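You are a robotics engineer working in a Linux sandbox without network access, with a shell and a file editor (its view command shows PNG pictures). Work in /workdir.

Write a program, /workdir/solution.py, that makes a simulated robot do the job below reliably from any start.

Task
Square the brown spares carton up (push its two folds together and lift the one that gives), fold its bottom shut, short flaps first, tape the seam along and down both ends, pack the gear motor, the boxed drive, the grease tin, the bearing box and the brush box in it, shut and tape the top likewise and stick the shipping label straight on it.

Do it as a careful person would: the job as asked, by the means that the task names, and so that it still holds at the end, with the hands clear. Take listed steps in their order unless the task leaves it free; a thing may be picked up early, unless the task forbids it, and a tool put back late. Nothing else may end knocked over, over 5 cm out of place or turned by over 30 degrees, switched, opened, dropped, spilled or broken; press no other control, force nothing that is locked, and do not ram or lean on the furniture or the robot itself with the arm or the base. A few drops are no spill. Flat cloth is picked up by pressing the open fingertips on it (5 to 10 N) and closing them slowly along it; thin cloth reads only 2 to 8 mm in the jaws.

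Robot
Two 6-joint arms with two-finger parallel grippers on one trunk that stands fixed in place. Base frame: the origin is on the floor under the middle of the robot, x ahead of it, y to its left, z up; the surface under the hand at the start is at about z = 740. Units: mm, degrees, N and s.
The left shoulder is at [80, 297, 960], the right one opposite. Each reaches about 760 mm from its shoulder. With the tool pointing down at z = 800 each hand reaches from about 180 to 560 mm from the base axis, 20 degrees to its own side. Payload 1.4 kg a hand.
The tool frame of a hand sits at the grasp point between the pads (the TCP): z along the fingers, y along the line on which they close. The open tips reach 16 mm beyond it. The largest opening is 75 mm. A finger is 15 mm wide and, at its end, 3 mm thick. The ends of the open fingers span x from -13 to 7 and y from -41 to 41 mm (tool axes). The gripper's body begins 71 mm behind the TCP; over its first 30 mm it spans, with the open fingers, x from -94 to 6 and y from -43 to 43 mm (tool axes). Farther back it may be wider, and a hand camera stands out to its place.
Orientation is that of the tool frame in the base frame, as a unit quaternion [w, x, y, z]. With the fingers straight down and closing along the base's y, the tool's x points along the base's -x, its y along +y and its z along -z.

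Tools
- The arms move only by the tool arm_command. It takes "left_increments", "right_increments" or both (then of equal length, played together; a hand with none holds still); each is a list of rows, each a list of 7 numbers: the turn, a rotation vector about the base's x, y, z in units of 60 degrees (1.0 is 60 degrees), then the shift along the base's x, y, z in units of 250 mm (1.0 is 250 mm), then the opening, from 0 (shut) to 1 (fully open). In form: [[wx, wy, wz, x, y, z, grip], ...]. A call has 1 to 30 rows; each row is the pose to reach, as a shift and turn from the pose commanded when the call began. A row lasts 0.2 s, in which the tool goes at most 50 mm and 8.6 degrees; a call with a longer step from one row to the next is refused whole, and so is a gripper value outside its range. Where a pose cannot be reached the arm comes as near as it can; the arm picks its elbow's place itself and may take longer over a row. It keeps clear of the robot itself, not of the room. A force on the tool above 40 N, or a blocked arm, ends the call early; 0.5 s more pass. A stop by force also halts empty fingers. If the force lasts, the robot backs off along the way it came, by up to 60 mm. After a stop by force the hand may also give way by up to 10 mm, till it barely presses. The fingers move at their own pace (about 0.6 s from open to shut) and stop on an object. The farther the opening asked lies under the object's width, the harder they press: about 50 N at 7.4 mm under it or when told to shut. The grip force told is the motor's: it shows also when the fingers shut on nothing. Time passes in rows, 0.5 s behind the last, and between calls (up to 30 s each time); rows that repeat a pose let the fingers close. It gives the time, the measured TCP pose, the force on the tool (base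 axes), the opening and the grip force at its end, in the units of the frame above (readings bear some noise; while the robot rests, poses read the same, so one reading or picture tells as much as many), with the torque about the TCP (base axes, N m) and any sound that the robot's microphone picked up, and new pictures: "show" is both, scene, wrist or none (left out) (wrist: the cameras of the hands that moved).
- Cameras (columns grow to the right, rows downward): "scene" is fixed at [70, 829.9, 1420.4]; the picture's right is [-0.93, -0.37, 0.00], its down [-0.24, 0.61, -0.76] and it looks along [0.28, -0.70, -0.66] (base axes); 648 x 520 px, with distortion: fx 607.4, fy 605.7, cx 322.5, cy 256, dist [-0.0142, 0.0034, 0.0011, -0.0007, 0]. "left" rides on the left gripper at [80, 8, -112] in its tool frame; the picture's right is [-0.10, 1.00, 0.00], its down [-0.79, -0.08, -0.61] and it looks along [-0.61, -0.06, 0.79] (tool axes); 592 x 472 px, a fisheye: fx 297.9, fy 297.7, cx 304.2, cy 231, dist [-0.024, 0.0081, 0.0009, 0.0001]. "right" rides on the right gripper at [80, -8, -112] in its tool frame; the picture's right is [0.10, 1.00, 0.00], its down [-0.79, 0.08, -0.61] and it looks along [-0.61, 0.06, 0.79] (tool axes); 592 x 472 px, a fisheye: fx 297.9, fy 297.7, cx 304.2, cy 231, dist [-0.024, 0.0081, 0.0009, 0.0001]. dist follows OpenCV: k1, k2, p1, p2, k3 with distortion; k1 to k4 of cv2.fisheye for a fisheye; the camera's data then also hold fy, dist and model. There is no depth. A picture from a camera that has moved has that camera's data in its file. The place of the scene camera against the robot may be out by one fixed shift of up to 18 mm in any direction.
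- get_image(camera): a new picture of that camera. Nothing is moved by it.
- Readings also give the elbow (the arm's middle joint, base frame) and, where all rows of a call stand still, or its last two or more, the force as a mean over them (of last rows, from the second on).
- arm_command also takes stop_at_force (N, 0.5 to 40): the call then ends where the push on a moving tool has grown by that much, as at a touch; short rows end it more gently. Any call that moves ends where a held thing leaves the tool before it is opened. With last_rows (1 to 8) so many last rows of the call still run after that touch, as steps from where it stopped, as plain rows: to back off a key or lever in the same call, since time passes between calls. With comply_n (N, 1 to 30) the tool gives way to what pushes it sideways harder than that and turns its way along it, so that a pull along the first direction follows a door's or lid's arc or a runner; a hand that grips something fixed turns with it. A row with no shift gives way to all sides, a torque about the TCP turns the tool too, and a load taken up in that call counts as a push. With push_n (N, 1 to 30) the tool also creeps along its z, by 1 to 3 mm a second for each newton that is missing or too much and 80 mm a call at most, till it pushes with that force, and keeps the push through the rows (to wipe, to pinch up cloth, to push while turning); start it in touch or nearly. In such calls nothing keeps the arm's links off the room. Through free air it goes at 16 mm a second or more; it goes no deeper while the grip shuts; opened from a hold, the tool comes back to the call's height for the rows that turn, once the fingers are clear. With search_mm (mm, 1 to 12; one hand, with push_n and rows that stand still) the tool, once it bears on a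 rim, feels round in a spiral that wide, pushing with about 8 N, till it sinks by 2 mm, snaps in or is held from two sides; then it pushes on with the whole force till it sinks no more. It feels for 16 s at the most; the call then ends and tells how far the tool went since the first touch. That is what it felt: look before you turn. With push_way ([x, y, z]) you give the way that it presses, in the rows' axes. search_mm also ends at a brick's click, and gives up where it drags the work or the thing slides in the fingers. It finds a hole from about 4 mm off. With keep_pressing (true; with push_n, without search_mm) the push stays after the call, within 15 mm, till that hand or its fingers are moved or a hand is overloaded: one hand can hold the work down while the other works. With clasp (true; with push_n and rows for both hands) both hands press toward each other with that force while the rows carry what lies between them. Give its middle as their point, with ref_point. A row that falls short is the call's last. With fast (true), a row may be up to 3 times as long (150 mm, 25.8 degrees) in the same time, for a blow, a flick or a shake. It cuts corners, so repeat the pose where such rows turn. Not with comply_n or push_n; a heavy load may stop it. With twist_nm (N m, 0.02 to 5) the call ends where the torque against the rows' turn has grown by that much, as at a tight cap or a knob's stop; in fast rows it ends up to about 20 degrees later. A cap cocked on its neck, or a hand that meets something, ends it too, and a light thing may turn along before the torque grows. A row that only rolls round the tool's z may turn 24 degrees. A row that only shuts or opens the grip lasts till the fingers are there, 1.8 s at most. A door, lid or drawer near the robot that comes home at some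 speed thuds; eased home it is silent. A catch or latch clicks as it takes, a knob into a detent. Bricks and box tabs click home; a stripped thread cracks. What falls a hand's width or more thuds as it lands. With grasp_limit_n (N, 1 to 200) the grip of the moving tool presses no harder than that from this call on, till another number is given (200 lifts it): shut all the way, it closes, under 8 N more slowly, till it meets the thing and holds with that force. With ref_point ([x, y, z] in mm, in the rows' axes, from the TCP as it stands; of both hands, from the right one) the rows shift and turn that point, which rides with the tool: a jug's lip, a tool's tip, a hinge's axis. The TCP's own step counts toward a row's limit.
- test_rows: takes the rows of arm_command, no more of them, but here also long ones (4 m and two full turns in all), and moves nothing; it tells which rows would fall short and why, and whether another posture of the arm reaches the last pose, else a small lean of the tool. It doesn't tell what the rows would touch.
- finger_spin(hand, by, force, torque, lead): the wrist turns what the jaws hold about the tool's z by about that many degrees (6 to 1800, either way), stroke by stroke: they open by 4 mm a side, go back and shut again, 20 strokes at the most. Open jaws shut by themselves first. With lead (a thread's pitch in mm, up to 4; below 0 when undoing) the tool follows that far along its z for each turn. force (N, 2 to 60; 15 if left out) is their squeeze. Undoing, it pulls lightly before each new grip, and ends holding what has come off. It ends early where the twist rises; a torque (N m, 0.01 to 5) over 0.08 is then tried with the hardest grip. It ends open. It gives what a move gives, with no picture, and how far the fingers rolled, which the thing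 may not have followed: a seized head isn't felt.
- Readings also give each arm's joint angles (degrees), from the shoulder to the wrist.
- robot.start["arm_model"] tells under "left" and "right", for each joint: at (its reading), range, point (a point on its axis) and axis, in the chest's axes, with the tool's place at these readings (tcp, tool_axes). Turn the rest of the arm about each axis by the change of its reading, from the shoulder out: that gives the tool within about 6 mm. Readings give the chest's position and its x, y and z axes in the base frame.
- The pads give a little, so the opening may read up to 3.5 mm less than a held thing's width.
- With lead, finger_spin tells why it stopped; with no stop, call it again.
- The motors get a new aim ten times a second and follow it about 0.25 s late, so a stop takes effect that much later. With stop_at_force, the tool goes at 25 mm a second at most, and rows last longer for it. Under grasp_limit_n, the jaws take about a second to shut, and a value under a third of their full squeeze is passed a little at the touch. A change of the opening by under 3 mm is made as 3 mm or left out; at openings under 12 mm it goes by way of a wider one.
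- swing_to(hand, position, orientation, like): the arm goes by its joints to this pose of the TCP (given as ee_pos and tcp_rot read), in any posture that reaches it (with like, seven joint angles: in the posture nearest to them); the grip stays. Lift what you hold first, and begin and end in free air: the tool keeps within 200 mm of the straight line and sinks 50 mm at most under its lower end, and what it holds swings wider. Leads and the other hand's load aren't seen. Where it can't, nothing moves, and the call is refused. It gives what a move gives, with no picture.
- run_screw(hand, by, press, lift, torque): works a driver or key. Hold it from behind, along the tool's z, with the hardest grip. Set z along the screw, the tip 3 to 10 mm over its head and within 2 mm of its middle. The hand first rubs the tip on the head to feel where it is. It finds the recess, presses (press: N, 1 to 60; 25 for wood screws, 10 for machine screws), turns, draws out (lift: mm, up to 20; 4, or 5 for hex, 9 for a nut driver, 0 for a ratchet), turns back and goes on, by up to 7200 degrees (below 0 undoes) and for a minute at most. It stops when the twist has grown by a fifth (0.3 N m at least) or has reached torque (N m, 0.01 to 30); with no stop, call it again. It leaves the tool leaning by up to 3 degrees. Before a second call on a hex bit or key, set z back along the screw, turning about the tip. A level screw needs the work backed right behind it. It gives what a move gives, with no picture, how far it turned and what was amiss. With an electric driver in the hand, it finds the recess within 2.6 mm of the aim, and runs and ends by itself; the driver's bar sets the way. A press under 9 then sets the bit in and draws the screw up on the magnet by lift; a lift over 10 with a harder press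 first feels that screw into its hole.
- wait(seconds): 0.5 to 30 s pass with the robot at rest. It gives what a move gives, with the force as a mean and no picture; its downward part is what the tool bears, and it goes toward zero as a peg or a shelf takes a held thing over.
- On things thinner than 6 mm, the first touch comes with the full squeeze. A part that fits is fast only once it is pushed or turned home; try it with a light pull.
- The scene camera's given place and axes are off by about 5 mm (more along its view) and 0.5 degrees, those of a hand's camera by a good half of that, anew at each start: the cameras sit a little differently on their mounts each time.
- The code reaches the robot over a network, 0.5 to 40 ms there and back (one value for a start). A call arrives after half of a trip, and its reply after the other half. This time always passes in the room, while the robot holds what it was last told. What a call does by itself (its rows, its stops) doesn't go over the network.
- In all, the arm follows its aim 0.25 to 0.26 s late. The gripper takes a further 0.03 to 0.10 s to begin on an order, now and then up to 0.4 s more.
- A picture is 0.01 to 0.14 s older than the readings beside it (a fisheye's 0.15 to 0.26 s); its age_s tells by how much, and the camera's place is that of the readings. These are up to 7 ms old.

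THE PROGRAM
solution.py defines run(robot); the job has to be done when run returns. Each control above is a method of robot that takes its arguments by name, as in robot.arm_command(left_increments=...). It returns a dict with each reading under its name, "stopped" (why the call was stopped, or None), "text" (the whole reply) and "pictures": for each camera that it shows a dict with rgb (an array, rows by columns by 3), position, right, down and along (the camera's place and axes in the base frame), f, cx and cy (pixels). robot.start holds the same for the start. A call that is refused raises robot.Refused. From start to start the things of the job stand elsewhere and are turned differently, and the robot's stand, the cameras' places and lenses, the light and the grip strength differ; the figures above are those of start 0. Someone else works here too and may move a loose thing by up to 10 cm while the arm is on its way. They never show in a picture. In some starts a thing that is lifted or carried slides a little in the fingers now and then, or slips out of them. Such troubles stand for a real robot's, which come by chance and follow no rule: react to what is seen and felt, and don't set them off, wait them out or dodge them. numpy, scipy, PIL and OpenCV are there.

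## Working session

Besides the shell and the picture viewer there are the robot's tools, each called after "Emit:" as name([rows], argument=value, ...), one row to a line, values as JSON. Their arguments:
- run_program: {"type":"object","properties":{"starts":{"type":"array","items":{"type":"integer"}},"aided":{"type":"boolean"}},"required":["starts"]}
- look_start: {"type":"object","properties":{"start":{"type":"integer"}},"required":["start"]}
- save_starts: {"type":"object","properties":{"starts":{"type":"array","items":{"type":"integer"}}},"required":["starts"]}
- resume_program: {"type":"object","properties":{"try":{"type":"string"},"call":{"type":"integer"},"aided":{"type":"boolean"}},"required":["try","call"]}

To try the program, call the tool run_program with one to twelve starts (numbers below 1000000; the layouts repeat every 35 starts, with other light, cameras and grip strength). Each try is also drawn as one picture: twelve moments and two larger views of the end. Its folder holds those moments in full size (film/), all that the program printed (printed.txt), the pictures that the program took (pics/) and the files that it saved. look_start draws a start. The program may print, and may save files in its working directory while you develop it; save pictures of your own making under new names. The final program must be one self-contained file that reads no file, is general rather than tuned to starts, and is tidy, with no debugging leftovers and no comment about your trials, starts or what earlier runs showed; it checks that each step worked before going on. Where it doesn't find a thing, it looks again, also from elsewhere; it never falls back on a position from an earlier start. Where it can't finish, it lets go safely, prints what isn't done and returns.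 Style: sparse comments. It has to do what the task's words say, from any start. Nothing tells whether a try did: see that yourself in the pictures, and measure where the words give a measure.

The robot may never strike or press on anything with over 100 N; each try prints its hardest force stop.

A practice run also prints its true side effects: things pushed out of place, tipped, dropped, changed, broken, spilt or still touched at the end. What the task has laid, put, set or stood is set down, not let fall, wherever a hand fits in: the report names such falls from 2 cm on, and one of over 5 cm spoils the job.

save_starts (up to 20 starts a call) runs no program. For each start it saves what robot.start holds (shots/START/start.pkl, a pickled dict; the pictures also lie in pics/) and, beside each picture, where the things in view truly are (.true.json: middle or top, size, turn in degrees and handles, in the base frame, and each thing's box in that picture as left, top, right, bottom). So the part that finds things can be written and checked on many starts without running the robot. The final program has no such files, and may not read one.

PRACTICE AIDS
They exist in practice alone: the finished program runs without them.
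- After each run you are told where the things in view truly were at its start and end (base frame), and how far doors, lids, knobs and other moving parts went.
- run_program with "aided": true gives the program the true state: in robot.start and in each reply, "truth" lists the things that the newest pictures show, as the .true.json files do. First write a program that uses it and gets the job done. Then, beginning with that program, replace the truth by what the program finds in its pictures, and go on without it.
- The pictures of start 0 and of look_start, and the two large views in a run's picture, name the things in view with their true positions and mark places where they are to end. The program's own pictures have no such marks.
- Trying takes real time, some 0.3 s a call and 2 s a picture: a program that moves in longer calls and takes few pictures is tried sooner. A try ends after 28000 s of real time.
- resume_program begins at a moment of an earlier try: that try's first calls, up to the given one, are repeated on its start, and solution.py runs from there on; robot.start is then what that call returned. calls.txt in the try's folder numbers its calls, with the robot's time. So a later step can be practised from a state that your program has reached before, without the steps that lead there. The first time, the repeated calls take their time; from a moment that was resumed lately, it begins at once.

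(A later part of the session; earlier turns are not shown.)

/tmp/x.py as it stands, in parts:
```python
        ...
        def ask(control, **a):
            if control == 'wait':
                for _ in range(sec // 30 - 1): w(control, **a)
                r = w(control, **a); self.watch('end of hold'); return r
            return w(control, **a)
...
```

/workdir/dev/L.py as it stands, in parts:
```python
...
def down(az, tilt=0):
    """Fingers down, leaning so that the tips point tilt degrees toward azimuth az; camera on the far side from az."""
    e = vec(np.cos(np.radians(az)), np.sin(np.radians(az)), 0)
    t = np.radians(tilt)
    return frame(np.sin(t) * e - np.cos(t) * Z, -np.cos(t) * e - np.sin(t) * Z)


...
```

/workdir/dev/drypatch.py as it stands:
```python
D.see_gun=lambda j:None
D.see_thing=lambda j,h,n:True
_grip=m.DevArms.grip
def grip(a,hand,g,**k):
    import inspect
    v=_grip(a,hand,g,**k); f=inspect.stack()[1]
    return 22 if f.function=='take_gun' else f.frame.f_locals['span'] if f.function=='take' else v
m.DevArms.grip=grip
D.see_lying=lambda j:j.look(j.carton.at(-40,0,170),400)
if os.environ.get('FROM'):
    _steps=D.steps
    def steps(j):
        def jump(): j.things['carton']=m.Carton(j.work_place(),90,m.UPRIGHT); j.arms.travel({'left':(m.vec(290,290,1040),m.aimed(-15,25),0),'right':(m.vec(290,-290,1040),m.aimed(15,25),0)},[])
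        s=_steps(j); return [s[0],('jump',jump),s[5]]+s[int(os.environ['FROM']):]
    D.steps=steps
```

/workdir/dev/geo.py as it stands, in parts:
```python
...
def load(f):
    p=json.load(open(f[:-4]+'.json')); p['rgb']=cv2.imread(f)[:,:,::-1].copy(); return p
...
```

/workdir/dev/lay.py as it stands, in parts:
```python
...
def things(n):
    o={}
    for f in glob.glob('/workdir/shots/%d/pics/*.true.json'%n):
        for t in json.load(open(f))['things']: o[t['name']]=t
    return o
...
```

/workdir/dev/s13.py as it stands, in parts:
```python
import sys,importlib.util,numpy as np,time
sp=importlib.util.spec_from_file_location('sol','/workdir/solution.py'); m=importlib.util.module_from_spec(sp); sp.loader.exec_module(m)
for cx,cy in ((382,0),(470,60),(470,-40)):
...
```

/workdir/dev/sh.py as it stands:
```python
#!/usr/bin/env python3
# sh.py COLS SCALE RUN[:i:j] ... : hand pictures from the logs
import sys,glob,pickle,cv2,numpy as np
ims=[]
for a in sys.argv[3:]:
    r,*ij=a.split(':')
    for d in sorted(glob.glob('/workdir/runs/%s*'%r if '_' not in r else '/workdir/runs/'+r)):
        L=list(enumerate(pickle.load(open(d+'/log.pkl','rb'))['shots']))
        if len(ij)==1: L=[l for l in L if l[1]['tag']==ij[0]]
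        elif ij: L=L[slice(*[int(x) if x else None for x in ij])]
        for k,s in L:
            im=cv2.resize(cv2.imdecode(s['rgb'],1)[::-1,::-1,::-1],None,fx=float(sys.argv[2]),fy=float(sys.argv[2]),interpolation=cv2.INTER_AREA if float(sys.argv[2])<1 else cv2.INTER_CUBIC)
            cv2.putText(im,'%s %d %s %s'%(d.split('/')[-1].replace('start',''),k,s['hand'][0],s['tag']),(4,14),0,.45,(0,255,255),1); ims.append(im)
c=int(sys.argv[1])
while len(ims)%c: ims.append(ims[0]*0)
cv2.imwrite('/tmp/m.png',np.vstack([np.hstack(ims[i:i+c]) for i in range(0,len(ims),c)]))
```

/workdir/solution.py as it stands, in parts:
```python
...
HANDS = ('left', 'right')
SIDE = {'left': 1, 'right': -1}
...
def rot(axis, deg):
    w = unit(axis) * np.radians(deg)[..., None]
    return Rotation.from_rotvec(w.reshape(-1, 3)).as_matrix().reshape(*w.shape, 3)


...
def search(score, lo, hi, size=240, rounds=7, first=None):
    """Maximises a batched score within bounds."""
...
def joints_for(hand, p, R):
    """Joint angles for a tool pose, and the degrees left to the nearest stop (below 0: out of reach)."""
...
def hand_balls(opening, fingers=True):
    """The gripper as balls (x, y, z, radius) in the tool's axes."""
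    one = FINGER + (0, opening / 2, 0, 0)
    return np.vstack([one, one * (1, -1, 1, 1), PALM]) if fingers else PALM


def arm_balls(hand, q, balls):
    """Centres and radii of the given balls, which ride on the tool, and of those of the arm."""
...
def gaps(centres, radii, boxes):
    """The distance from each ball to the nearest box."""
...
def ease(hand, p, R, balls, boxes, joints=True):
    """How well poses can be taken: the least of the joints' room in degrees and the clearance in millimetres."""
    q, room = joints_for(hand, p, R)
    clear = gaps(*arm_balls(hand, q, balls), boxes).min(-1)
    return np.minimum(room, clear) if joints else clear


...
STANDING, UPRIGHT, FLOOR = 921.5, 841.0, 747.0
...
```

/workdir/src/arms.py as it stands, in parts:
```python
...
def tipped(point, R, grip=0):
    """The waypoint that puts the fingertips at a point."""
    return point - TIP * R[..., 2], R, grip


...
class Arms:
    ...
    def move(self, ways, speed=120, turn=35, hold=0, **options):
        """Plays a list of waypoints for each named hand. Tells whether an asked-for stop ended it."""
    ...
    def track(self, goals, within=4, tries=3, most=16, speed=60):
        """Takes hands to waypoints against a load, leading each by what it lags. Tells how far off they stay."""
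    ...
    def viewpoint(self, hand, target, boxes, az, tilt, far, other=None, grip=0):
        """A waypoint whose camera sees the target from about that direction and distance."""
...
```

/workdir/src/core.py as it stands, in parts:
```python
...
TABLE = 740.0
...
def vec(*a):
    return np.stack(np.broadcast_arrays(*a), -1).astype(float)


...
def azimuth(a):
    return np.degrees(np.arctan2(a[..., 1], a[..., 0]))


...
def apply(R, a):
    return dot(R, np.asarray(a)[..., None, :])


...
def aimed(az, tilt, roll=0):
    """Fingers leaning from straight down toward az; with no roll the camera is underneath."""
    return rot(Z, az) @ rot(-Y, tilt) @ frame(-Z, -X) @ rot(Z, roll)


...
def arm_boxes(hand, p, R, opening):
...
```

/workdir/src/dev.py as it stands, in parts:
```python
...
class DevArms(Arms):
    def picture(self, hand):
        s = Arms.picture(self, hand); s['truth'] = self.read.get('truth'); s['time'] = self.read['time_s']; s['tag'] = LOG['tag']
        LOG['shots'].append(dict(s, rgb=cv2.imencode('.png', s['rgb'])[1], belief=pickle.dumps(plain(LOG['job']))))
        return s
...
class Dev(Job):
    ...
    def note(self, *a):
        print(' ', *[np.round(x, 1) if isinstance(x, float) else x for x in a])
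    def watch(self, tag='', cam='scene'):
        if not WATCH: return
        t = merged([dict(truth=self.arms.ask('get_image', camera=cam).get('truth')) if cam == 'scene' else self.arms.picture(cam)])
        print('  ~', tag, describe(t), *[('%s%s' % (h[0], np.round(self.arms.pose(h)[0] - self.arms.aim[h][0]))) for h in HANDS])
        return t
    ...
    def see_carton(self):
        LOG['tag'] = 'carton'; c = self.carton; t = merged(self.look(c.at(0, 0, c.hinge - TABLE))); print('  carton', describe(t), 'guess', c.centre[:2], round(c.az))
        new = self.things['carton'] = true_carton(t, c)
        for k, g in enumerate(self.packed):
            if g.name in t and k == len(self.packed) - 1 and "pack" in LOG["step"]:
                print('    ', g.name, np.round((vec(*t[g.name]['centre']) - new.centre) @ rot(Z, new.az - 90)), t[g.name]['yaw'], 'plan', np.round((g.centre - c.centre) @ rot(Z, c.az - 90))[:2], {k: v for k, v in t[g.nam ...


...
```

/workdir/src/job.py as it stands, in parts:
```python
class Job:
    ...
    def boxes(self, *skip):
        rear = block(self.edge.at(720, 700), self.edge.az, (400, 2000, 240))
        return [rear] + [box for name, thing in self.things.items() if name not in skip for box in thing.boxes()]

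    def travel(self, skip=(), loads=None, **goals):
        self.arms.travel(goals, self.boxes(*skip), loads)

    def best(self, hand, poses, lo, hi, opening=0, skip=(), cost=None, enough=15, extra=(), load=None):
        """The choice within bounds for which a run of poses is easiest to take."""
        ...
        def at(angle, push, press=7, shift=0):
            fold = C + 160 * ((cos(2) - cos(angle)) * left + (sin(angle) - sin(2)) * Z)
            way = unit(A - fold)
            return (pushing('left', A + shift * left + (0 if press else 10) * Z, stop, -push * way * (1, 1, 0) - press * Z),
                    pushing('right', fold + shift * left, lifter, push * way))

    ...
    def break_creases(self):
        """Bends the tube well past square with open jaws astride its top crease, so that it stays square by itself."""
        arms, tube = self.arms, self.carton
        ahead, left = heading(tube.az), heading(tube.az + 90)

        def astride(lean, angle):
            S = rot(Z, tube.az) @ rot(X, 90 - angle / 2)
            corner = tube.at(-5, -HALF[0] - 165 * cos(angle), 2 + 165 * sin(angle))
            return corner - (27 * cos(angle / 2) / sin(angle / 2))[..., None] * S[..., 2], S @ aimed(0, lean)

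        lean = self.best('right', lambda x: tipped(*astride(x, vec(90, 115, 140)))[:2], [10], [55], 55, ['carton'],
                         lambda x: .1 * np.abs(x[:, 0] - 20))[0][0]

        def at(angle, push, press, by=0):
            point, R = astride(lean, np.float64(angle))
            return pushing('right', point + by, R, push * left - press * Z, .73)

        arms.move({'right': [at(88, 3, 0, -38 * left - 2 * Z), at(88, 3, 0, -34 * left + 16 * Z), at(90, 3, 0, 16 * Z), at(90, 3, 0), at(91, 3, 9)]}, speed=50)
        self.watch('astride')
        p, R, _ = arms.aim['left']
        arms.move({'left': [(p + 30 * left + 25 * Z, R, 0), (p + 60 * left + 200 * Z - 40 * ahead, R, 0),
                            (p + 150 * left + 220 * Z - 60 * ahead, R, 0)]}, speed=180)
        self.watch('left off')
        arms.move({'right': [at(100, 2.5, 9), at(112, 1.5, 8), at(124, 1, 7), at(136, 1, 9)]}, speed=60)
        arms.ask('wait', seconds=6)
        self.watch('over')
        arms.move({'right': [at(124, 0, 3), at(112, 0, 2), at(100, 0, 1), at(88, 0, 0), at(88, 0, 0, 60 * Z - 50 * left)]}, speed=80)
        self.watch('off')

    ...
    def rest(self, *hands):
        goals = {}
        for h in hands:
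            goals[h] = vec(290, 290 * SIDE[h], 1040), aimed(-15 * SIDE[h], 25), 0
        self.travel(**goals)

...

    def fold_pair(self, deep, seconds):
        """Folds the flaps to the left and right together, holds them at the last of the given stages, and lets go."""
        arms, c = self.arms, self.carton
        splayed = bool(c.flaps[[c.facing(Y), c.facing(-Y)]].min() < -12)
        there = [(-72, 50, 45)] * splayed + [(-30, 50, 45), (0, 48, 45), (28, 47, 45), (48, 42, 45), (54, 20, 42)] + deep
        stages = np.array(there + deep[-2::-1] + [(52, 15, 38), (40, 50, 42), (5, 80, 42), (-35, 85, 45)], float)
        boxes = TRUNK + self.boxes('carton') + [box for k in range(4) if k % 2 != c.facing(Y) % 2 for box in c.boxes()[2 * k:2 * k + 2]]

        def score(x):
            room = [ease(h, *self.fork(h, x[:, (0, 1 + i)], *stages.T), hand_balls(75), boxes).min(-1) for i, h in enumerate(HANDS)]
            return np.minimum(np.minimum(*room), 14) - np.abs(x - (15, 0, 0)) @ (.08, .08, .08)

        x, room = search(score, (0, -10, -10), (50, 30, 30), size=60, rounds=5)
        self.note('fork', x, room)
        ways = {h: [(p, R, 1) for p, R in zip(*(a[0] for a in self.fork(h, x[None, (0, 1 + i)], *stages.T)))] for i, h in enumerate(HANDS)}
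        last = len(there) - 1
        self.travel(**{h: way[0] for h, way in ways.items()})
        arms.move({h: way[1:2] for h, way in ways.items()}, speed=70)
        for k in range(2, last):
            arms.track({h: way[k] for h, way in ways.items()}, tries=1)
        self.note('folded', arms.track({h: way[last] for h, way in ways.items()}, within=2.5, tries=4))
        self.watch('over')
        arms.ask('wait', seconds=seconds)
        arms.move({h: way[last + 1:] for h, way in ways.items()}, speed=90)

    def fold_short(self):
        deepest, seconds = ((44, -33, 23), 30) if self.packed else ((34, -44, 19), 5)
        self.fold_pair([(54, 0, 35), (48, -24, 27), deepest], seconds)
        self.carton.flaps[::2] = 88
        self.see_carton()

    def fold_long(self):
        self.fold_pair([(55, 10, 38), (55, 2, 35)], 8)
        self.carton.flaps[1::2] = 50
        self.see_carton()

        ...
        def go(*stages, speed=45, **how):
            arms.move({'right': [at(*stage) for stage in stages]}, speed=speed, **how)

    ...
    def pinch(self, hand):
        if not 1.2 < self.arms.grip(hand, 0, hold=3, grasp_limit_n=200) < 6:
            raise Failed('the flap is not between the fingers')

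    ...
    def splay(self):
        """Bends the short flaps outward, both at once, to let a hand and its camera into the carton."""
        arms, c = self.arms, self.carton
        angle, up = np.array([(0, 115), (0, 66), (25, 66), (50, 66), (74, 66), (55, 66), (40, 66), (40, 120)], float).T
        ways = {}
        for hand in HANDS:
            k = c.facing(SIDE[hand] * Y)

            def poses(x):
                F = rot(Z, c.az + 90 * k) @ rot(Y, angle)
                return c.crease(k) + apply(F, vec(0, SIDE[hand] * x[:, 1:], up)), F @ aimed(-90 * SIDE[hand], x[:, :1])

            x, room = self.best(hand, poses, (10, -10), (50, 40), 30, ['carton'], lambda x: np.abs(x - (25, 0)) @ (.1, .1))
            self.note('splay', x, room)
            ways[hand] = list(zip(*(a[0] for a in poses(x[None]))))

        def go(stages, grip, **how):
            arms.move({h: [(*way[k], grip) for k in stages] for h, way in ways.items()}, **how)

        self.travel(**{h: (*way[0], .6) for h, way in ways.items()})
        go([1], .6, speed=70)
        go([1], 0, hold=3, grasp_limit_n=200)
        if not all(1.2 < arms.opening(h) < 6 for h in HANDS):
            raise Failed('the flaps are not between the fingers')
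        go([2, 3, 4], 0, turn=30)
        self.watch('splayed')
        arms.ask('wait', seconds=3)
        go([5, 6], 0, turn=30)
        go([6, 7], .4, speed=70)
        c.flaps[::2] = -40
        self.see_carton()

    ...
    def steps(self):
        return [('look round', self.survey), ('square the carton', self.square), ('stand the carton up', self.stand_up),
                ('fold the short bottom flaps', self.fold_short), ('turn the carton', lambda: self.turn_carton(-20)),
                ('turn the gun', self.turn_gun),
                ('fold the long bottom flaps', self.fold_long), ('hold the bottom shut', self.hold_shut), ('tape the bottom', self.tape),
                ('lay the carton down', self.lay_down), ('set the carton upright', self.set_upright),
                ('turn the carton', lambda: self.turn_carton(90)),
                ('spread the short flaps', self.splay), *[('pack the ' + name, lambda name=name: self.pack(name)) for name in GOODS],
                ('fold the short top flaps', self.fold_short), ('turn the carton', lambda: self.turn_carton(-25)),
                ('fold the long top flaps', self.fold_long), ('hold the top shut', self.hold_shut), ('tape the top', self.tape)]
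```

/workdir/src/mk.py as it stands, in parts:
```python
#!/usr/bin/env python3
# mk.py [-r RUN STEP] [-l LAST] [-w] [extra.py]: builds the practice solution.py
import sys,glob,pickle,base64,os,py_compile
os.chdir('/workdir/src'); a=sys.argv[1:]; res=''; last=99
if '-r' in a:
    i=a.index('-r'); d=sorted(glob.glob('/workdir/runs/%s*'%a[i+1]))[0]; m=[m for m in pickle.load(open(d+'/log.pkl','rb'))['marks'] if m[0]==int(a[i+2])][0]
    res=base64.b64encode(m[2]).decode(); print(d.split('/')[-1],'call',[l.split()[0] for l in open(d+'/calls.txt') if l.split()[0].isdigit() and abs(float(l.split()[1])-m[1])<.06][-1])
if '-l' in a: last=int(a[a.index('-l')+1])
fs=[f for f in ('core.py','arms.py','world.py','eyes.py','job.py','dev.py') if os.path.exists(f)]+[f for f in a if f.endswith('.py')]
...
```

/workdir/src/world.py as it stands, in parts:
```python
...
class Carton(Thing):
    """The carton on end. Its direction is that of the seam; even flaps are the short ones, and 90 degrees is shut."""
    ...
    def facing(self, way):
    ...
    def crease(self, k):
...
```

```bash
cd /workdir/src; python - <<'E'
s=open('job.py').read()
s=s.replace("""    def fold_pair(self, deep, seconds):
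        \"\"\"Folds the flaps to the left and right together, holds them at the last of the given stages, and lets go.\"\"\"""","""    def fold_pair(self, deep):
        \"\"\"Folds the flaps to the left and right together, as far as the last of the given stages, and lets go.\"\"\"""")
s=s.replace("""        arms.ask('wait', seconds=seconds)
""","")
s=s.replace("""        deepest, seconds = ((44, -33, 23), 30) if self.packed else ((34, -44, 19), 5)
        self.fold_pair([(54, 0, 35), (48, -24, 27), deepest], seconds)
""","""        self.fold_pair([(54, 0, 35), (48, -24, 27), (44, -33, 23) if self.packed else (34, -44, 19)])
""")
s=s.replace("""    def fold_long(self):
        self.fold_pair([(55, 10, 38), (55, 2, 35)], 8)
""",'''    def start_long_flap(self):
        """Folds the right long flap over the short ones, while the left hand's open fingers between them hold both down."""
        arms, c = self.arms, self.carton
        k = c.facing(-Y)
        out, bent = c.out(k), Carton(c.centre, c.az, c.hinge, 50 * (np.arange(4) == k)).boxes()
        path = c.crease(k) - vec(-30, 0, 27, 52)[:, None] * out + vec(68, 68, 62, 44)[:, None] * Z

        def push_poses(x):
            return tipped(path, aimed(azimuth(-out) + x[:, :1], x[:, 1:2], x[:, 2:]).repeat(4, 1))[:2]

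        def hold_poses(x):
            R = aimed(azimuth(out), x[:, :1]).repeat(3, 1)
            return tipped(c.at(0, 0, c.hinge - TABLE + vec(100, 25, -20)) - x[:, 1:, None] * out, R)[:2]

        x, room = self.best('right', push_poses, (-35, 40, -120), (35, 60, 120), 0, ['carton'], extra=bent[::2],
                            cost=lambda x: np.abs(x - (0, 52, 60)) @ (.15, .2, .02))
        push = [(p, R, 0) for p, R in zip(*(a[0] for a in push_poses(x[None])))]
        y, room2 = self.best('left', hold_poses, (0, 0), (35, 60), 75, ['carton'], extra=bent[2:4] + bent[6:] + arm_boxes('right', *push[-1]))
        hold = [(p, R, 1) for p, R in zip(*(a[0] for a in hold_poses(y[None])))]
        self.note('start', x, room, y, room2)
        self.travel(left=hold[0], right=push[0])
        arms.move({'left': hold[1:], 'right': push[:1]}, speed=50)
        self.watch('wedged', 'right')
        arms.move({'right': push[1:2]}, speed=60)
        arms.track({'right': push[2]}, tries=1, most=7)
        self.note('pushed', arms.track({'right': push[3]}, tries=3, most=7))
        self.watch('started')
        arms.move({'left': hold[1::-1]}, speed=80)
        arms.move({'right': push[2::-1]}, speed=80)
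        c.flaps[k] = 20
        self.see_carton()

    def fold_long(self):
        self.fold_pair([(55, 10, 38), (55, 2, 35)])
''')
s=s.replace("""                ('fold the long top flaps', self.fold_long)""","""                ('start a long top flap', self.start_long_flap), ('fold the long top flaps', self.fold_long)""")
s=s.replace("        arms.ask('wait', seconds=3)\n","").replace("        arms.ask('wait', seconds=6)\n","")
open('job.py','w').write(s)
E
./mk.py; FROM=18 python ../dev/dry.py 5 9 2 | grep -v '^\[';./mk.py -w -r 075 20
```

```text
== start 5
  park [ 519.9 -364.3  -84.9] 64.6
  fork [29.5  0.3  0.3] 12.8
  folded 0.0
  turn 13.2 left 155.0
  start [ 0.  52.  60.2] 36.8 [16.6 42.5] 1.7
  pushed 0.0
  fork [14.7  8.1  0. ] 13.3
  folded 0.0
  held 0.0 [0.0, 0.2, -0.5]
  sim 158 s, cpu 6 s
== start 9
MISSING ['label feeder']
  park [ 447.4 -547.    40. ] 60.4
  fork [29.5  0.3  0.3] 12.8
  folded 0.0
  turn 12.8 left 155.0
  start [ 0.  52.  60.2] 42.5 [35.  0.] -21.5
  pushed 0.0
  fork [15.1 20.2 -0.1] 12.4
  folded 0.0
  held 0.0 [0.5, -0.9, -0.7]
  !! REACH ('start a long top flap', 'left') 0 [ 497.   31. 1007.] [ 25.  53.  24.  88.  55. -81.]
  sim 162 s, cpu 8 s
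== start 2
MISSING ['label feeder']
  park [ 460.5 -493.2   48.7] 63.6
  fork [29.5  0.3  0.3] 12.8
  folded 0.0
  turn 12.8 left 155.0
  start [ 0.  52.  60.2] 44.0 [35.   4.1] -13.9
  pushed 0.0
  fork [15.  17.7  0.1] 12.6
  folded 0.0
  held 0.0 [-0.2, -1.5, -0.6]
  !! REACH ('start a long top flap', 'left') 0 [482.   2. 911.] [ 29.  64.  24.  88.  55. -86.]
  sim 160 s, cpu 8 s
075_start5 call 297
```

```bash
cd /workdir/src; python - <<'E'
s=open('job.py').read()
a=s.index("    def start_long_flap"); b=s.index("    def fold_long")
t=s[a:b].replace("left","LEFT").replace("right","left").replace("LEFT","right").replace("c.facing(-Y)","c.facing(Y)").replace("(0, 52, 60)","(0, 52, -60)")
s=s[:a]+t+s[b:]
open('job.py','w').write(s)
E
./mk.py; FROM=18 python ../dev/dry.py 5 9 2 0| grep  'start\|REACH'
```

```text
== start 5
[5] start a long top flap t=51
  start [ 10.7  51.9 -59.6] 15.1 [20.3 34.2] 4.2
== start 9
[5] start a long top flap t=50
  start [17.4 52.   2.3] 15.0 [35. 40.] -4.6
== start 2
[5] start a long top flap t=51
  start [ 17.6  52.  -15.1] 15.0 [35. 40.] -4.6
== start 0
[5] start a long top flap t=50
  start [ 10.7  51.9 -59.6] 15.1 [20.3 34.2] 4.2
```

```bash
cd /workdir/dev; cat > s14.py <<'E'
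import sys,importlib.util,numpy as np,time
sp=importlib.util.spec_from_file_location('sol','/workdir/solution.py'); m=importlib.util.module_from_spec(sp); sp.loader.exec_module(m)
from types import SimpleNamespace
globals().update(vars(m))
for cx,cy in ((385,0),(470,0),(470,60)):
  for hand in HANDS:
   for ang,depth in ((50,-20),(44,-14)):
    c=Carton((cx,cy),-25,UPRIGHT); k=c.facing(-SIDE[hand]*Y); out=c.out(k); bent=Carton(c.centre,c.az,c.hinge,ang*(np.arange(4)==k)).boxes(); bx=bent[2:4]+bent[6:]
    def poses(x):
        R=(rot(c.out(1),-x[:,2:3])@aimed(azimuth(out),x[:,:1])).repeat(3,1)
        return tipped(c.at(0,0,c.hinge-TABLE+vec(85,25,depth))-x[:,1:2,None]*out,R)[:2]
    x,r=search(lambda x:ease(hand,*poses(x),hand_balls(75),bx).min(-1)-.1*abs(x[:,2]),(-10,0,-5),(45,60,20))
    p,R=poses(x[None]); q,room=joints_for(hand,p,R); g=gaps(*arm_balls(hand,q,hand_balls(75)),bx)[0]
    i=np.argsort(g[2])[:4]; B=hand_balls(75)
    print(cx,cy,hand,ang,depth,x,round(r,1),room[0],[(B[j].tolist() if j<len(B) else j,round(float(g[2,j]))) for j in i[::3]])
E
python s14.py
```

```text
385 0 left 50 -20 [27.3 18.3  0.1] 9.6 [15.9 28.2 31. ] [([22.0, 0.0, -122.0, 12.0], 10), ([-3.0, -33.0, -77.0, 12.0], 10)]
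385 0 left 44 -14 [29.1 14.   0. ] 11.2 [16.6 28.4 30.9] [([22.0, 0.0, -122.0, 12.0], 11), ([-3.0, -33.0, -77.0, 12.0], 11)]
385 0 right 50 -20 [27.3 18.3  0.1] 9.6 [34.7 39.5 42.1] [([22.0, 0.0, -122.0, 12.0], 10), ([-3.0, -33.0, -77.0, 12.0], 10)]
385 0 right 44 -14 [29.1 14.   0. ] 11.2 [35.4 40.2 42.4] [([22.0, 0.0, -122.0, 12.0], 11), ([-3.0, 33.0, -77.0, 12.0], 11)]
470 0 left 50 -20 [30.  13.2  5.3] 6.3 [ 6.9 16.6 20.2] [([-80.0, -48.5, -48.0, 11.0], 7), ([-55.0, -48.5, -48.0, 11.0], 8)]
470 0 left 44 -14 [33.2 10.2  5.8] 8.4 [ 9.  17.5 20.6] [([0.0, 0.0, -122.0, 12.0], 9), ([-3.0, -11.0, -77.0, 12.0], 9)]
470 0 right 50 -20 [27.3 18.3  0.1] 9.6 [22.4 27.9 30.7] [([22.0, 0.0, -122.0, 12.0], 10), ([-3.0, -33.0, -77.0, 12.0], 10)]
470 0 right 44 -14 [29.1 14.   0. ] 11.2 [23.3 28.7 31.1] [([22.0, 0.0, -122.0, 12.0], 11), ([-3.0, 11.0, -77.0, 12.0], 11)]
470 60 left 50 -20 [29.6 13.6  4.5] 7.1 [ 7.5 21.  24.2] [([-80.0, -48.5, -48.0, 11.0], 8), ([-55.0, -48.5, -48.0, 11.0], 8)]
470 60 left 44 -14 [33.1 10.3  5.5] 8.6 [ 9.3 22.  23.7] [([-80.0, -48.5, -48.0, 11.0], 9), ([-3.0, -33.0, -77.0, 12.0], 9)]
470 60 right 50 -20 [27.2 18.4 -0. ] 9.6 [13.9 20.8 23.9] [([22.0, 0.0, -122.0, 12.0], 10), ([-3.0, -11.0, -77.0, 12.0], 10)]
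470 60 right 44 -14 [29.2 14.   0. ] 11.1 [15.5 22.  24.6] [([-3.0, 11.0, -77.0, 12.0], 11), ([-3.0, 33.0, -77.0, 12.0], 11)]
```

```bash
cd /workdir/src; python - <<'E'
s=open('job.py').read()
s=s.replace(" + arm_boxes('left', *push[-1]))",")").replace("vec(-30, 0, 27, 52)[:, None] * out + vec(68, 68, 62, 44)","vec(-30, 0, 27, 50)[:, None] * out + vec(68, 68, 62, 46)").replace("vec(100, 25, -20)","vec(100, 25, -17)").replace("50 * (np.arange(4) == k)","47 * (np.arange(4) == k)").replace("(0, 52, -60)) @ (.15, .2, .02)","(0, 55, -90)) @ (.15, .2, .05)")
open('job.py','w').write(s)
E
./mk.py; FROM=18 python ../dev/dry.py 5 9 | grep  'start\|REACH'; ./mk.py -w -r 075 20
```

```text
== start 5
[5] start a long top flap t=51
  start [ 11.5  54.9 -89.9] 15.3 [28.3 16.1] 10.3
== start 9
[5] start a long top flap t=50
  start [ 26.1  55.  -90.3] 15.0 [28.3 16.1] 10.3
075_start5 call 297
```

Emit:
resume_program(try="075_start5", call=298, aided=true)

```text
start 5: the program ran to its end; ended at 607 s after 17 calls; force stops 1, the hardest at 47 N; side effects: so carton back top is still touched; so carton front top is still touched; picture: runs/079_start5/film.png
truly, at the start (base frame, mm): brown spares carton middle [385.0, 80.0, 742.0], turned -90.0 degrees; gear motor middle [311.0, -405.0, 760.0], turned -94.0 degrees; brown spares carton inside top [340.0, 80.0, 823.0], turned -90.0 degrees; boxed drive middle [587.0, 87.0, 756.0], turned -173.0 degrees; grease tin middle [374.0, -472.0, 760.0], turned 178.0 degrees; bearing box middle [252.0, 440.0, 754.0], turned -60.0 degrees; brush box middle [502.0, 400.0, 751.0], turned -91.0 degrees; shipping label middle [505.0, 295.0, 815.0], turned -90.0 degrees; label feeder middle [531.0, 295.0,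 777.0], turned -90.0 degrees; brown spares carton left wall middle [385.0, 115.0, 748.0], turned to 2.0 degrees (shut 90.0, open 0.0); red tape gun middle [409.0, -296.0, 769.0], turned 10.0 degrees; brown spares carton left bottom flap middle [298.0, 115.0, 748.0], turned to 0.0 degrees (shut 90.0, open 0.0); brown spares carton left top flap middle [472.0, 115.0, 748.0], turned to 0.0 degrees (shut 90.0, open 0.0); brown spares carton front bottom flap middle [294.0, 80.0, 742.0], turned to 0.0 degrees (shut 90.0, open 0.0); brown spares carton front top flap middle [476.0, 80.0, 742.0], turned to 0.0 degrees (shut 90.0, open 0.0); brown spares carton right bottom flap middle [298.0, -115.0, 745.0], turned to -0.0 degrees (shut 90.0, open 0.0)
truly, at the end (base frame, mm): brown spares carton middle [387.0, 29.0, 792.0], turned -18.0 degrees; gear motor middle [429.0, -39.0, 767.0], turned 72.0 degrees; brown spares carton inside top [361.0, -48.0, 748.0], turned -18.0 degrees; boxed drive middle [317.0, 1.0, 763.0], turned 70.0 degrees; grease tin middle [421.0, -99.0, 767.0], turned 96.0 degrees; brush box middle [351.0, -77.0, 755.0], turned -110.0 degrees; shipping label middle [505.0, 295.0, 815.0], turned -90.0 degrees; brown spares carton back top flap middle [337.0, -121.0, 883.0], turned to 7.3 degrees (shut 90.0, open 0.0); brown spares carton front top flap middle [386.0, 26.0, 884.0], turned to 4.8 degrees (shut 90.0, open 0.0); brown spares carton back wall middle [336.0, -126.0, 792.0], turned to 90.1 degrees (shut 90.0, open 0.0); brown spares carton left top flap middle [288.0, -24.0, 848.0], turned to 77.7 degrees (shut 90.0, open 0.0); brown spares carton back bottom flap middle [348.0, -88.0, 742.0], turned to 90.0 degrees (shut 90.0, open 0.0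); brown spares carton right top flap middle [434.0, -72.0, 848.0], turned to 77.9 degrees (shut 90.0, open 0.0); brown spares carton front bottom flap middle [374.0, -9.0, 742.0], turned to 90.0 degrees (shut 90.0, open 0.0); brown spares carton left wall middle [250.0, -12.0, 792.0], turned to 89.9 degrees (shut 90.0, open 0.0); brown spares carton right bottom flap middle [434.0, -72.0, 745.0], turned to 89.7 degrees (shut 90.0, open 0.0)
truly, parts that move: brown spares carton left wall turns from 90 (shut) to 0 (open) degrees: 2 at the start, 2 to 90.6 on the way, 89.9 at the end; brown spares carton left bottom flap turns from 90 (shut) to 0 (open) degrees: 0 at the start, 0 to 89.7 on the way, 89.7 at the end; brown spares carton left top flap turns from 90 (shut) to 0 (open) degrees: 0 at the start, 0 to 99.5 on the way, 77.7 at the end; brown spares carton front bottom flap turns from 90 (shut) to 0 (open) degrees: 0 at the start, 0 to 90 on the way, 90 at the end; brown spares carton front top flap turns from 90 (shut) to 0 (open) degrees: 0 at the start, -0.3 to 11.8 on the way, 4.8 at the end; brown spares carton right bottom flap turns from 90 (shut) to 0 (open) degrees: -0 at the start, -0 to 89.7 on the way, 89.7 at the end; brown spares carton back top flap turns from 90 (shut) to 0 (open) degrees: 0.8 at the start, 0.8 to 11.9 on the way, 7.3 at the end; brown spares carton right top flap turns from 90 (shut) to 0 (open) degrees: 77.9 at the start, 77.9 to 103.4 on the way, 77.9 at the end
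[20] start a long top flap t=580
  start [ 14.3  55.  -89.9] 15.0 [28.3 16.1] 10.3
  ~ wedged c[386. -10. 792.] az-28 tip180 lean-0 w[90.6] bb=90 fb=90 lt=99 rb=89 rt=101 l[-0.  3. -0.] r[2. 3. 9.]
  pushed 2.3
  ~ started c[362. -47. 792.] az-20 tip180 lean0 w[90.6] bb=90 fb=90 ft=7 lt=85 rt=103 l[10. 13. -4.] r[ 1. -1.  8.]
  carton c[359. -55. 792.] az-16 tip180 lean-0 w[90.6] bb=90 fb=90 lt=77 rb=89 rt=77 guess [385.9  -9.8] -28
[21] fold the long top flaps t=598
  fork [15.   0.2 -0. ] 14.0
   >> 607 stopped in row 4 (right hand): the force on the tool passed  s are from after the stop); the commanded pose is now the measured one
FAILED stopped in row 4 (right hand): the force on the tool passed its limit at 47 N (the readings are from after the stop); the commanded pose is now the measured one ['fold_long:745', 'fold_pair:702', 'track:316']
```

```bash
cd /workdir/src; python - <<'E'
s=open('job.py').read()
a=s.index("    def start_long_flap"); b=s.index("    def fold_long")
s=s[:a]+'''    def bending(self, hand, stages, lo, hi, best, extra=()):
        """Poses for pinching the flap on a hand's side, at stages (the flap's angle, the distance from its crease)."""
        c, s = self.carton, SIDE[hand]
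        k = c.facing(s * Y)
        angle, up = np.array(stages, float).T
        F = rot(Z, c.az + 90 * k) @ rot(-Y, angle)

        def poses(x):
            return c.crease(k) + apply(F, vec(0, s * x[:, 1:], up)), F @ aimed(-90 * s, x[:, :1])

        x, room = self.best(hand, poses, lo, hi, 30, ['carton'], lambda x: np.abs(x - best) @ (.1, .1), extra=extra)
        self.note('bend', x, room)
        return list(zip(*(a[0] for a in poses(x[None]))))

    def start_long_flap(self):
        """Bends the left long flap over the short ones, while the right hand's open fingers between them hold both down."""
        arms, c = self.arms, self.carton
        k = c.facing(Y)
        bent = Carton(c.centre, c.az, c.hinge, 30 * (np.arange(4) == k)).boxes()

        def poses(x):
            return tipped(c.at(0, 0, c.hinge - TABLE + vec(105, 25, -17)) - x[:, 1:, None] * c.out(k), aimed(azimuth(c.out(k)), x[:, :1]).repeat(3, 1))[:2]

        x, room = self.best('right', poses, (15, 0), (35, 30), 75, ['carton'], extra=bent[2:4] + bent[6:], enough=30)
        self.note('start', x, room)
        hold = [(p, R, 1) for p, R in zip(*(a[0] for a in poses(x[None])))]
        way = self.bending('left', [(0, 120), (0, 62), (28, 62), (45, 62), (62, 62), (30, 62), (30, 125)], (45, 75), (60, 95), (52, 90))

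        def go(stages, grip):
            arms.move({'left': [(*way[k], grip) for k in stages]}, speed=70, turn=25)

        self.travel(right=hold[0], left=(*way[0], .6))
        go([1], .6)
        self.pinch('left')
        arms.move({'right': hold[1:]}, speed=50)
        self.watch('wedged')
        go([2], 0)
        self.watch('started')
        arms.move({'right': [hold[1], hold[0], (hold[0][0] - 110 * c.out(k) + 20 * Z, *hold[0][1:])]}, speed=100)
        go([3, 4], 0)
        self.watch('bent')
        go([5], 0)
        go([5, 6], .4)
        c.flaps[k] = 30
        self.see_carton()

'''+s[b:]
a=s.index("        angle, up = np.array([(0, 115)"); b=s.index("        def go(stages, grip, **how):")
s=s[:a]+'''        stages = [(0, 115), (0, 66), (-25, 66), (-50, 66), (-74, 66), (-55, 66), (-40, 66), (-40, 120)]
        ways = {h: self.bending(h, stages, (10, -10), (50, 40), (25, 0)) for h in HANDS}

'''+s[b:]
s=s.replace("def bending(self, hand, stages, lo, hi, best, extra=()):","def bending(self, hand, stages, lo, hi, best):").replace("(.1, .1), extra=extra)","(.1, .1))")
open('job.py','w').write(s)
E
./mk.py; FROM=18 python ../dev/dry.py 5 9 | grep  'start\|REACH\|bend'; ./mk.py -w -r 075 20
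```

```text
== start 5
[5] start a long top flap t=51
  start [30.8 13.3] 9.5
  bend [52.  80.5] 15.0
== start 9
[5] start a long top flap t=50
  start [30.8 13.3] 9.5
  bend [52. 90.] 26.2
075_start5 call 297
```

Emit:
resume_program(try="075_start5", call=298, aided=true)

```text
start 5: the program ran to its end; ended at 720 s after 72 calls; force stops 0; side effects: none; picture: runs/080_start5/film.png
truly, at the start (base frame, mm): brown spares carton middle [385.0, 80.0, 742.0], turned -90.0 degrees; gear motor middle [311.0, -405.0, 760.0], turned -94.0 degrees; brown spares carton inside top [340.0, 80.0, 823.0], turned -90.0 degrees; boxed drive middle [587.0, 87.0, 756.0], turned -173.0 degrees; grease tin middle [374.0, -472.0, 760.0], turned 178.0 degrees; bearing box middle [252.0, 440.0, 754.0], turned -60.0 degrees; brush box middle [502.0, 400.0, 751.0], turned -91.0 degrees; shipping label middle [505.0, 295.0, 815.0], turned -90.0 degrees; label feeder middle [531.0, 295.0, 777.0], turned -90.0 degrees; brown spares carton left wall middle [385.0, 115.0, 748.0], turned to 2.0 degrees (shut 90.0, open 0.0); red tape gun middle [409.0, -296.0, 769.0], turned 10.0 degrees; brown spares carton left bottom flap middle [298.0, 115.0, 748.0], turned to 0.0 degrees (shut 90.0, open 0.0); brown spares carton left top flap middle [472.0, 115.0, 748.0], turned to 0.0 degrees (shut 90.0, open 0.0); brown spares carton front bottom flap middle [294.0, 80.0, 742.0], turned to 0.0 degrees (shut 90.0, open 0.0); brown spares carton front top flap middle [476.0, 80.0, 742.0], turned to 0.0 degrees (shut 90.0, open 0.0); brown spares carton right bottom flap middle [298.0, -115.0, 745.0], turned to -0.0 degrees (shut 90.0, open 0.0)
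truly, at the end (base frame, mm): brown spares carton middle [426.0, 52.0, 792.0], turned -29.0 degrees; shipping label middle [505.0, 295.0, 815.0], turned -90.0 degrees; brown spares carton back top flap middle [364.0, -54.0, 843.0], turned to 90.3 degrees (shut 90.0, open 0.0); brown spares carton left top flap middle [319.0, 18.0, 839.0], turned to 90.0 degrees (shut 90.0, open 0.0); brown spares carton front top flap middle [406.0, 17.0, 843.0], turned to 90.3 degrees (shut 90.0, open 0.0); brown spares carton back wall middle [344.0, -90.0, 792.0], turned to 89.4 degrees (shut 90.0, open 0.0); brown spares carton left wall middle [283.0, 38.0, 792.0], turned to 90.6 degrees (shut 90.0, open 0.0); brown spares carton right top flap middle [452.0, -56.0, 839.0], turned to 90.0 degrees (shut 90.0, open 0.0); brown spares carton right wall middle [487.0, -76.0, 792.0], turned to 90.6 degrees (shut 90.0, open 0.0); label feeder middle [531.0, 295.0, 777.0], turned -90.0 degrees; red tape gun middle [515.0, -376.0, 769.0], turned -89.0 degrees
truly, parts that move: brown spares carton left wall turns from 90 (shut) to 0 (open) degrees: 2 at the start, 2 to 90.7 on the way, 90.6 at the end; brown spares carton left bottom flap turns from 90 (shut) to 0 (open) degrees: 0 at the start, 0 to 89.7 on the way, 89.7 at the end; brown spares carton left top flap turns from 90 (shut) to 0 (open) degrees: 0 at the start, 0 to 100.6 on the way, 90 at the end; brown spares carton front bottom flap turns from 90 (shut) to 0 (open) degrees: 0 at the start, 0 to 90 on the way, 90 at the end; brown spares carton front top flap turns from 90 (shut) to 0 (open) degrees: 0 at the start, -0.3 to 90.3 on the way, 90.3 at the end; brown spares carton right bottom flap turns from 90 (shut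) to 0 (open) degrees: -0 at the start, -0 to 89.7 on the way, 89.7 at the end; brown spares carton back top flap turns from 90 (shut) to 0 (open) degrees: 0.8 at the start, -14 to 90.3 on the way, 90.3 at the end; brown spares carton right top flap turns from 90 (shut) to 0 (open) degrees: 77.9 at the start, 77.9 to 103 on the way, 90 at the end
[20] start a long top flap t=580
  start [30.8 13.3] 9.5
  bend [52.  89.5] 15.0
  ~ wedged c[386. -10. 792.] az-28 tip180 lean-0 w[90.6] bb=90 fb=90 lb=89 lt=100 rb=89 rt=102 l[-1. -1.  1.] r[3. 3. 8.]
  ~ started c[386. -10. 792.] az-28 tip180 lean-0 w[90.6] bb=90 fb=90 ft=27 lt=99 rb=89 rt=103 l[-2. -0.  2.] r[4. 3. 8.]
  ~ bent c[388. -15. 793.] az-29 tip179 lean-1 w[90.7] bb=90 bt=-14 fb=90 ft=58 lb=89 lt=87 rt=88 l[ 1. -4.  6.] r[2. 2. 0.]
  carton c[387. -16. 792.] az-29 tip180 lean0 w[90.7] bb=90 fb=90 ft=27 lt=83 rt=85 guess [385.9  -9.8] -28
[21] fold the long top flaps t=614
  fork [14.6 11.5  1.2] 12.9
  folded 11.6
  ~ over c[385. -19. 792.] az-29 tip180 lean-0 w[90.7] bb=90 bt=90 fb=90 ft=90 lt=90 rb=89 rt=90 l[ 43. -14.  28.] r[19. 20. 26.]
  carton c[385. -19. 792.] az-29 tip180 lean-0 w[90.7] bb=90 bt=46 fb=90 ft=48 lt=87 rb=89 rt=87 guess [387.4 -16.1] -29
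[22] hold the top shut t=637
  held 11.0 [-1.4, 0.4, 10.7]
  ~ held c[385. -19. 792.] az-29 tip180 lean-0 w[90.7] bb=90 bt=89 ft=89 lt=89 rb=89 rt=89 l[ 35. -39.  38.] r[ 0.  2. -1.]
[23] tape the top t=646
  gun [ 517. -379.] -89.0 guess [ 520. -374.] -87
solution.py:1175: RuntimeWarning: invalid value encountered in arccos
  return 'c%s az%.0f tip%.0f lean%.0f w%s %s' % (np.round(c), wrap(azimuth(A[:, 2]) + 45, 180) + 45, np.degrees(np.arccos(-A[2, 1])), np.degrees(np.arcsin(A[2, 2])), w, fl)
  ~ half c[385. -19. 792.] az-29 tipnan lean-0 w[90.6] bt=90 ft=90 lt=90 rt=90 l[ 35. -39.  38.] r[ 9. -0. 27.]
  ~ pinned c[385. -19. 792.] az-29 tipnan lean-0 w[90.6] bt=90 ft=90 lt=90 rt=90 l[ 45. -37.  58.] r[ 5.  1. 20.]
  carton c[385. -19. 792.] az-29 tip180 lean-0 w[90.6] bt=90 ft=90 lt=90 rt=90 guess [385.5 -18.9] -29
```

View /workdir/runs/080_start5/film.png

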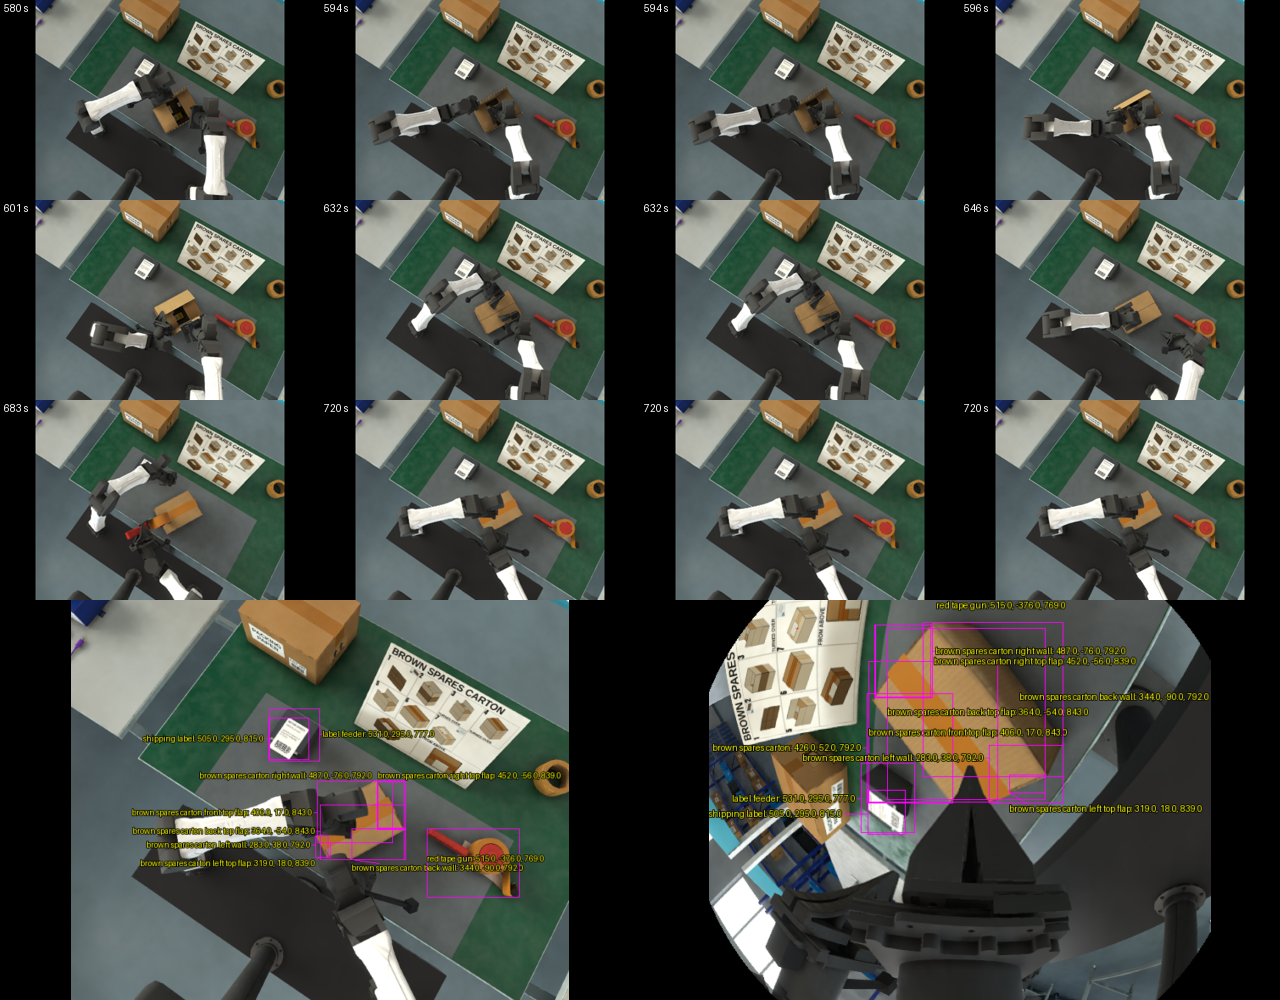

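```bash
cd /workdir; python dev/sh.py 2 1.2 080:-2:; cp /tmp/m.png /tmp/a.png; python - <<'E'
import cv2,glob,pickle,numpy as np
L=pickle.load(open('/workdir/runs/075_start5/log.pkl','rb'))['shots']
im=cv2.imread('/workdir/start0/pics/000_scene.png'); print(im.shape)
E
ls runs/080_start5/pics | tail -5
```

```text
(520, 648, 3)
409_left.png
422_left.json
422_left.png
423_right.json
423_right.png
```

View /tmp/a.png

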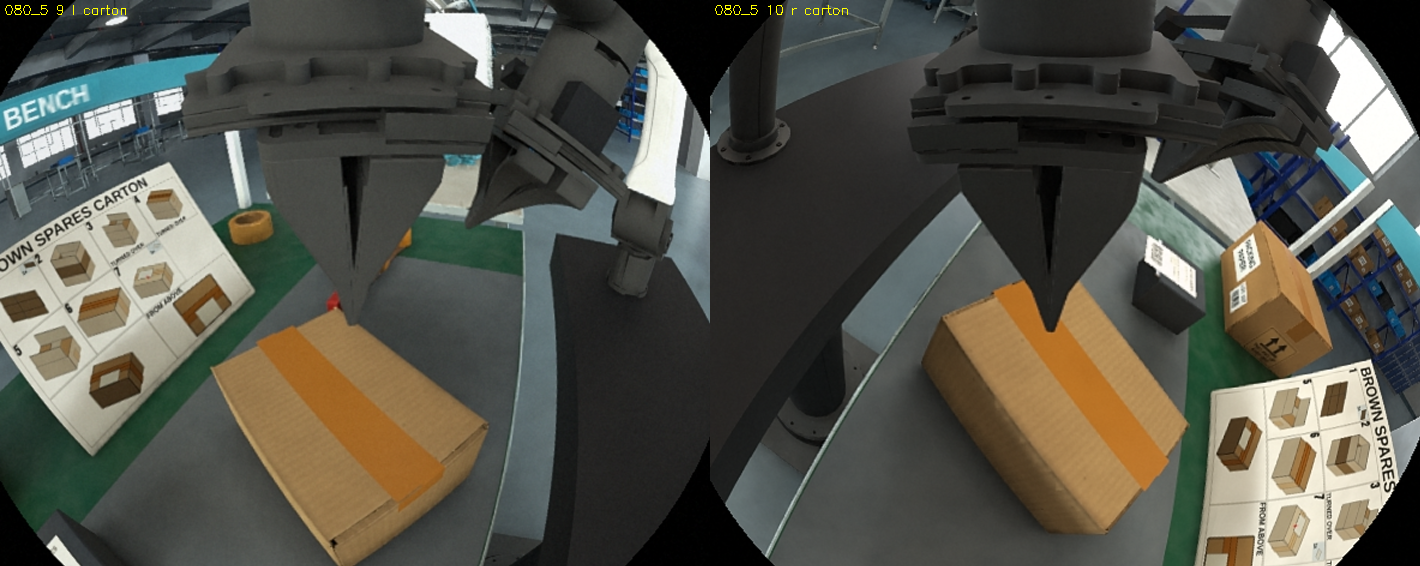

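```bash
cd /workdir/src; cat > /tmp/x.py <<'E'

def exp(self):
    arms = self.arms; c = self.carton; f = self.things['label feeder']
    self.rest('right')
    for hand, target, az, tilt, far in (('left', f.at(-70, 0, 75), -60, 60, 190), ('left', vec(800, -60, 800), -30, 55, 230), ('left', c.at(-118, 0, 60), -25, 60, 220)):
        self.travel(**{hand: arms.viewpoint(hand, target, self.boxes(), az, tilt, far, grip=1)})
        s = arms.picture(hand)
        for t in s['truth']:
            if 'label' in t['name']: print({k: v for k, v in t.items() if k != 'box'})
Dev.steps = lambda self, s=Dev.steps: s(self) + [('exp', lambda: exp(self))]
E
./mk.py -w -r 080 24 /tmp/x.py
```

```text
080_start5 call 369
```

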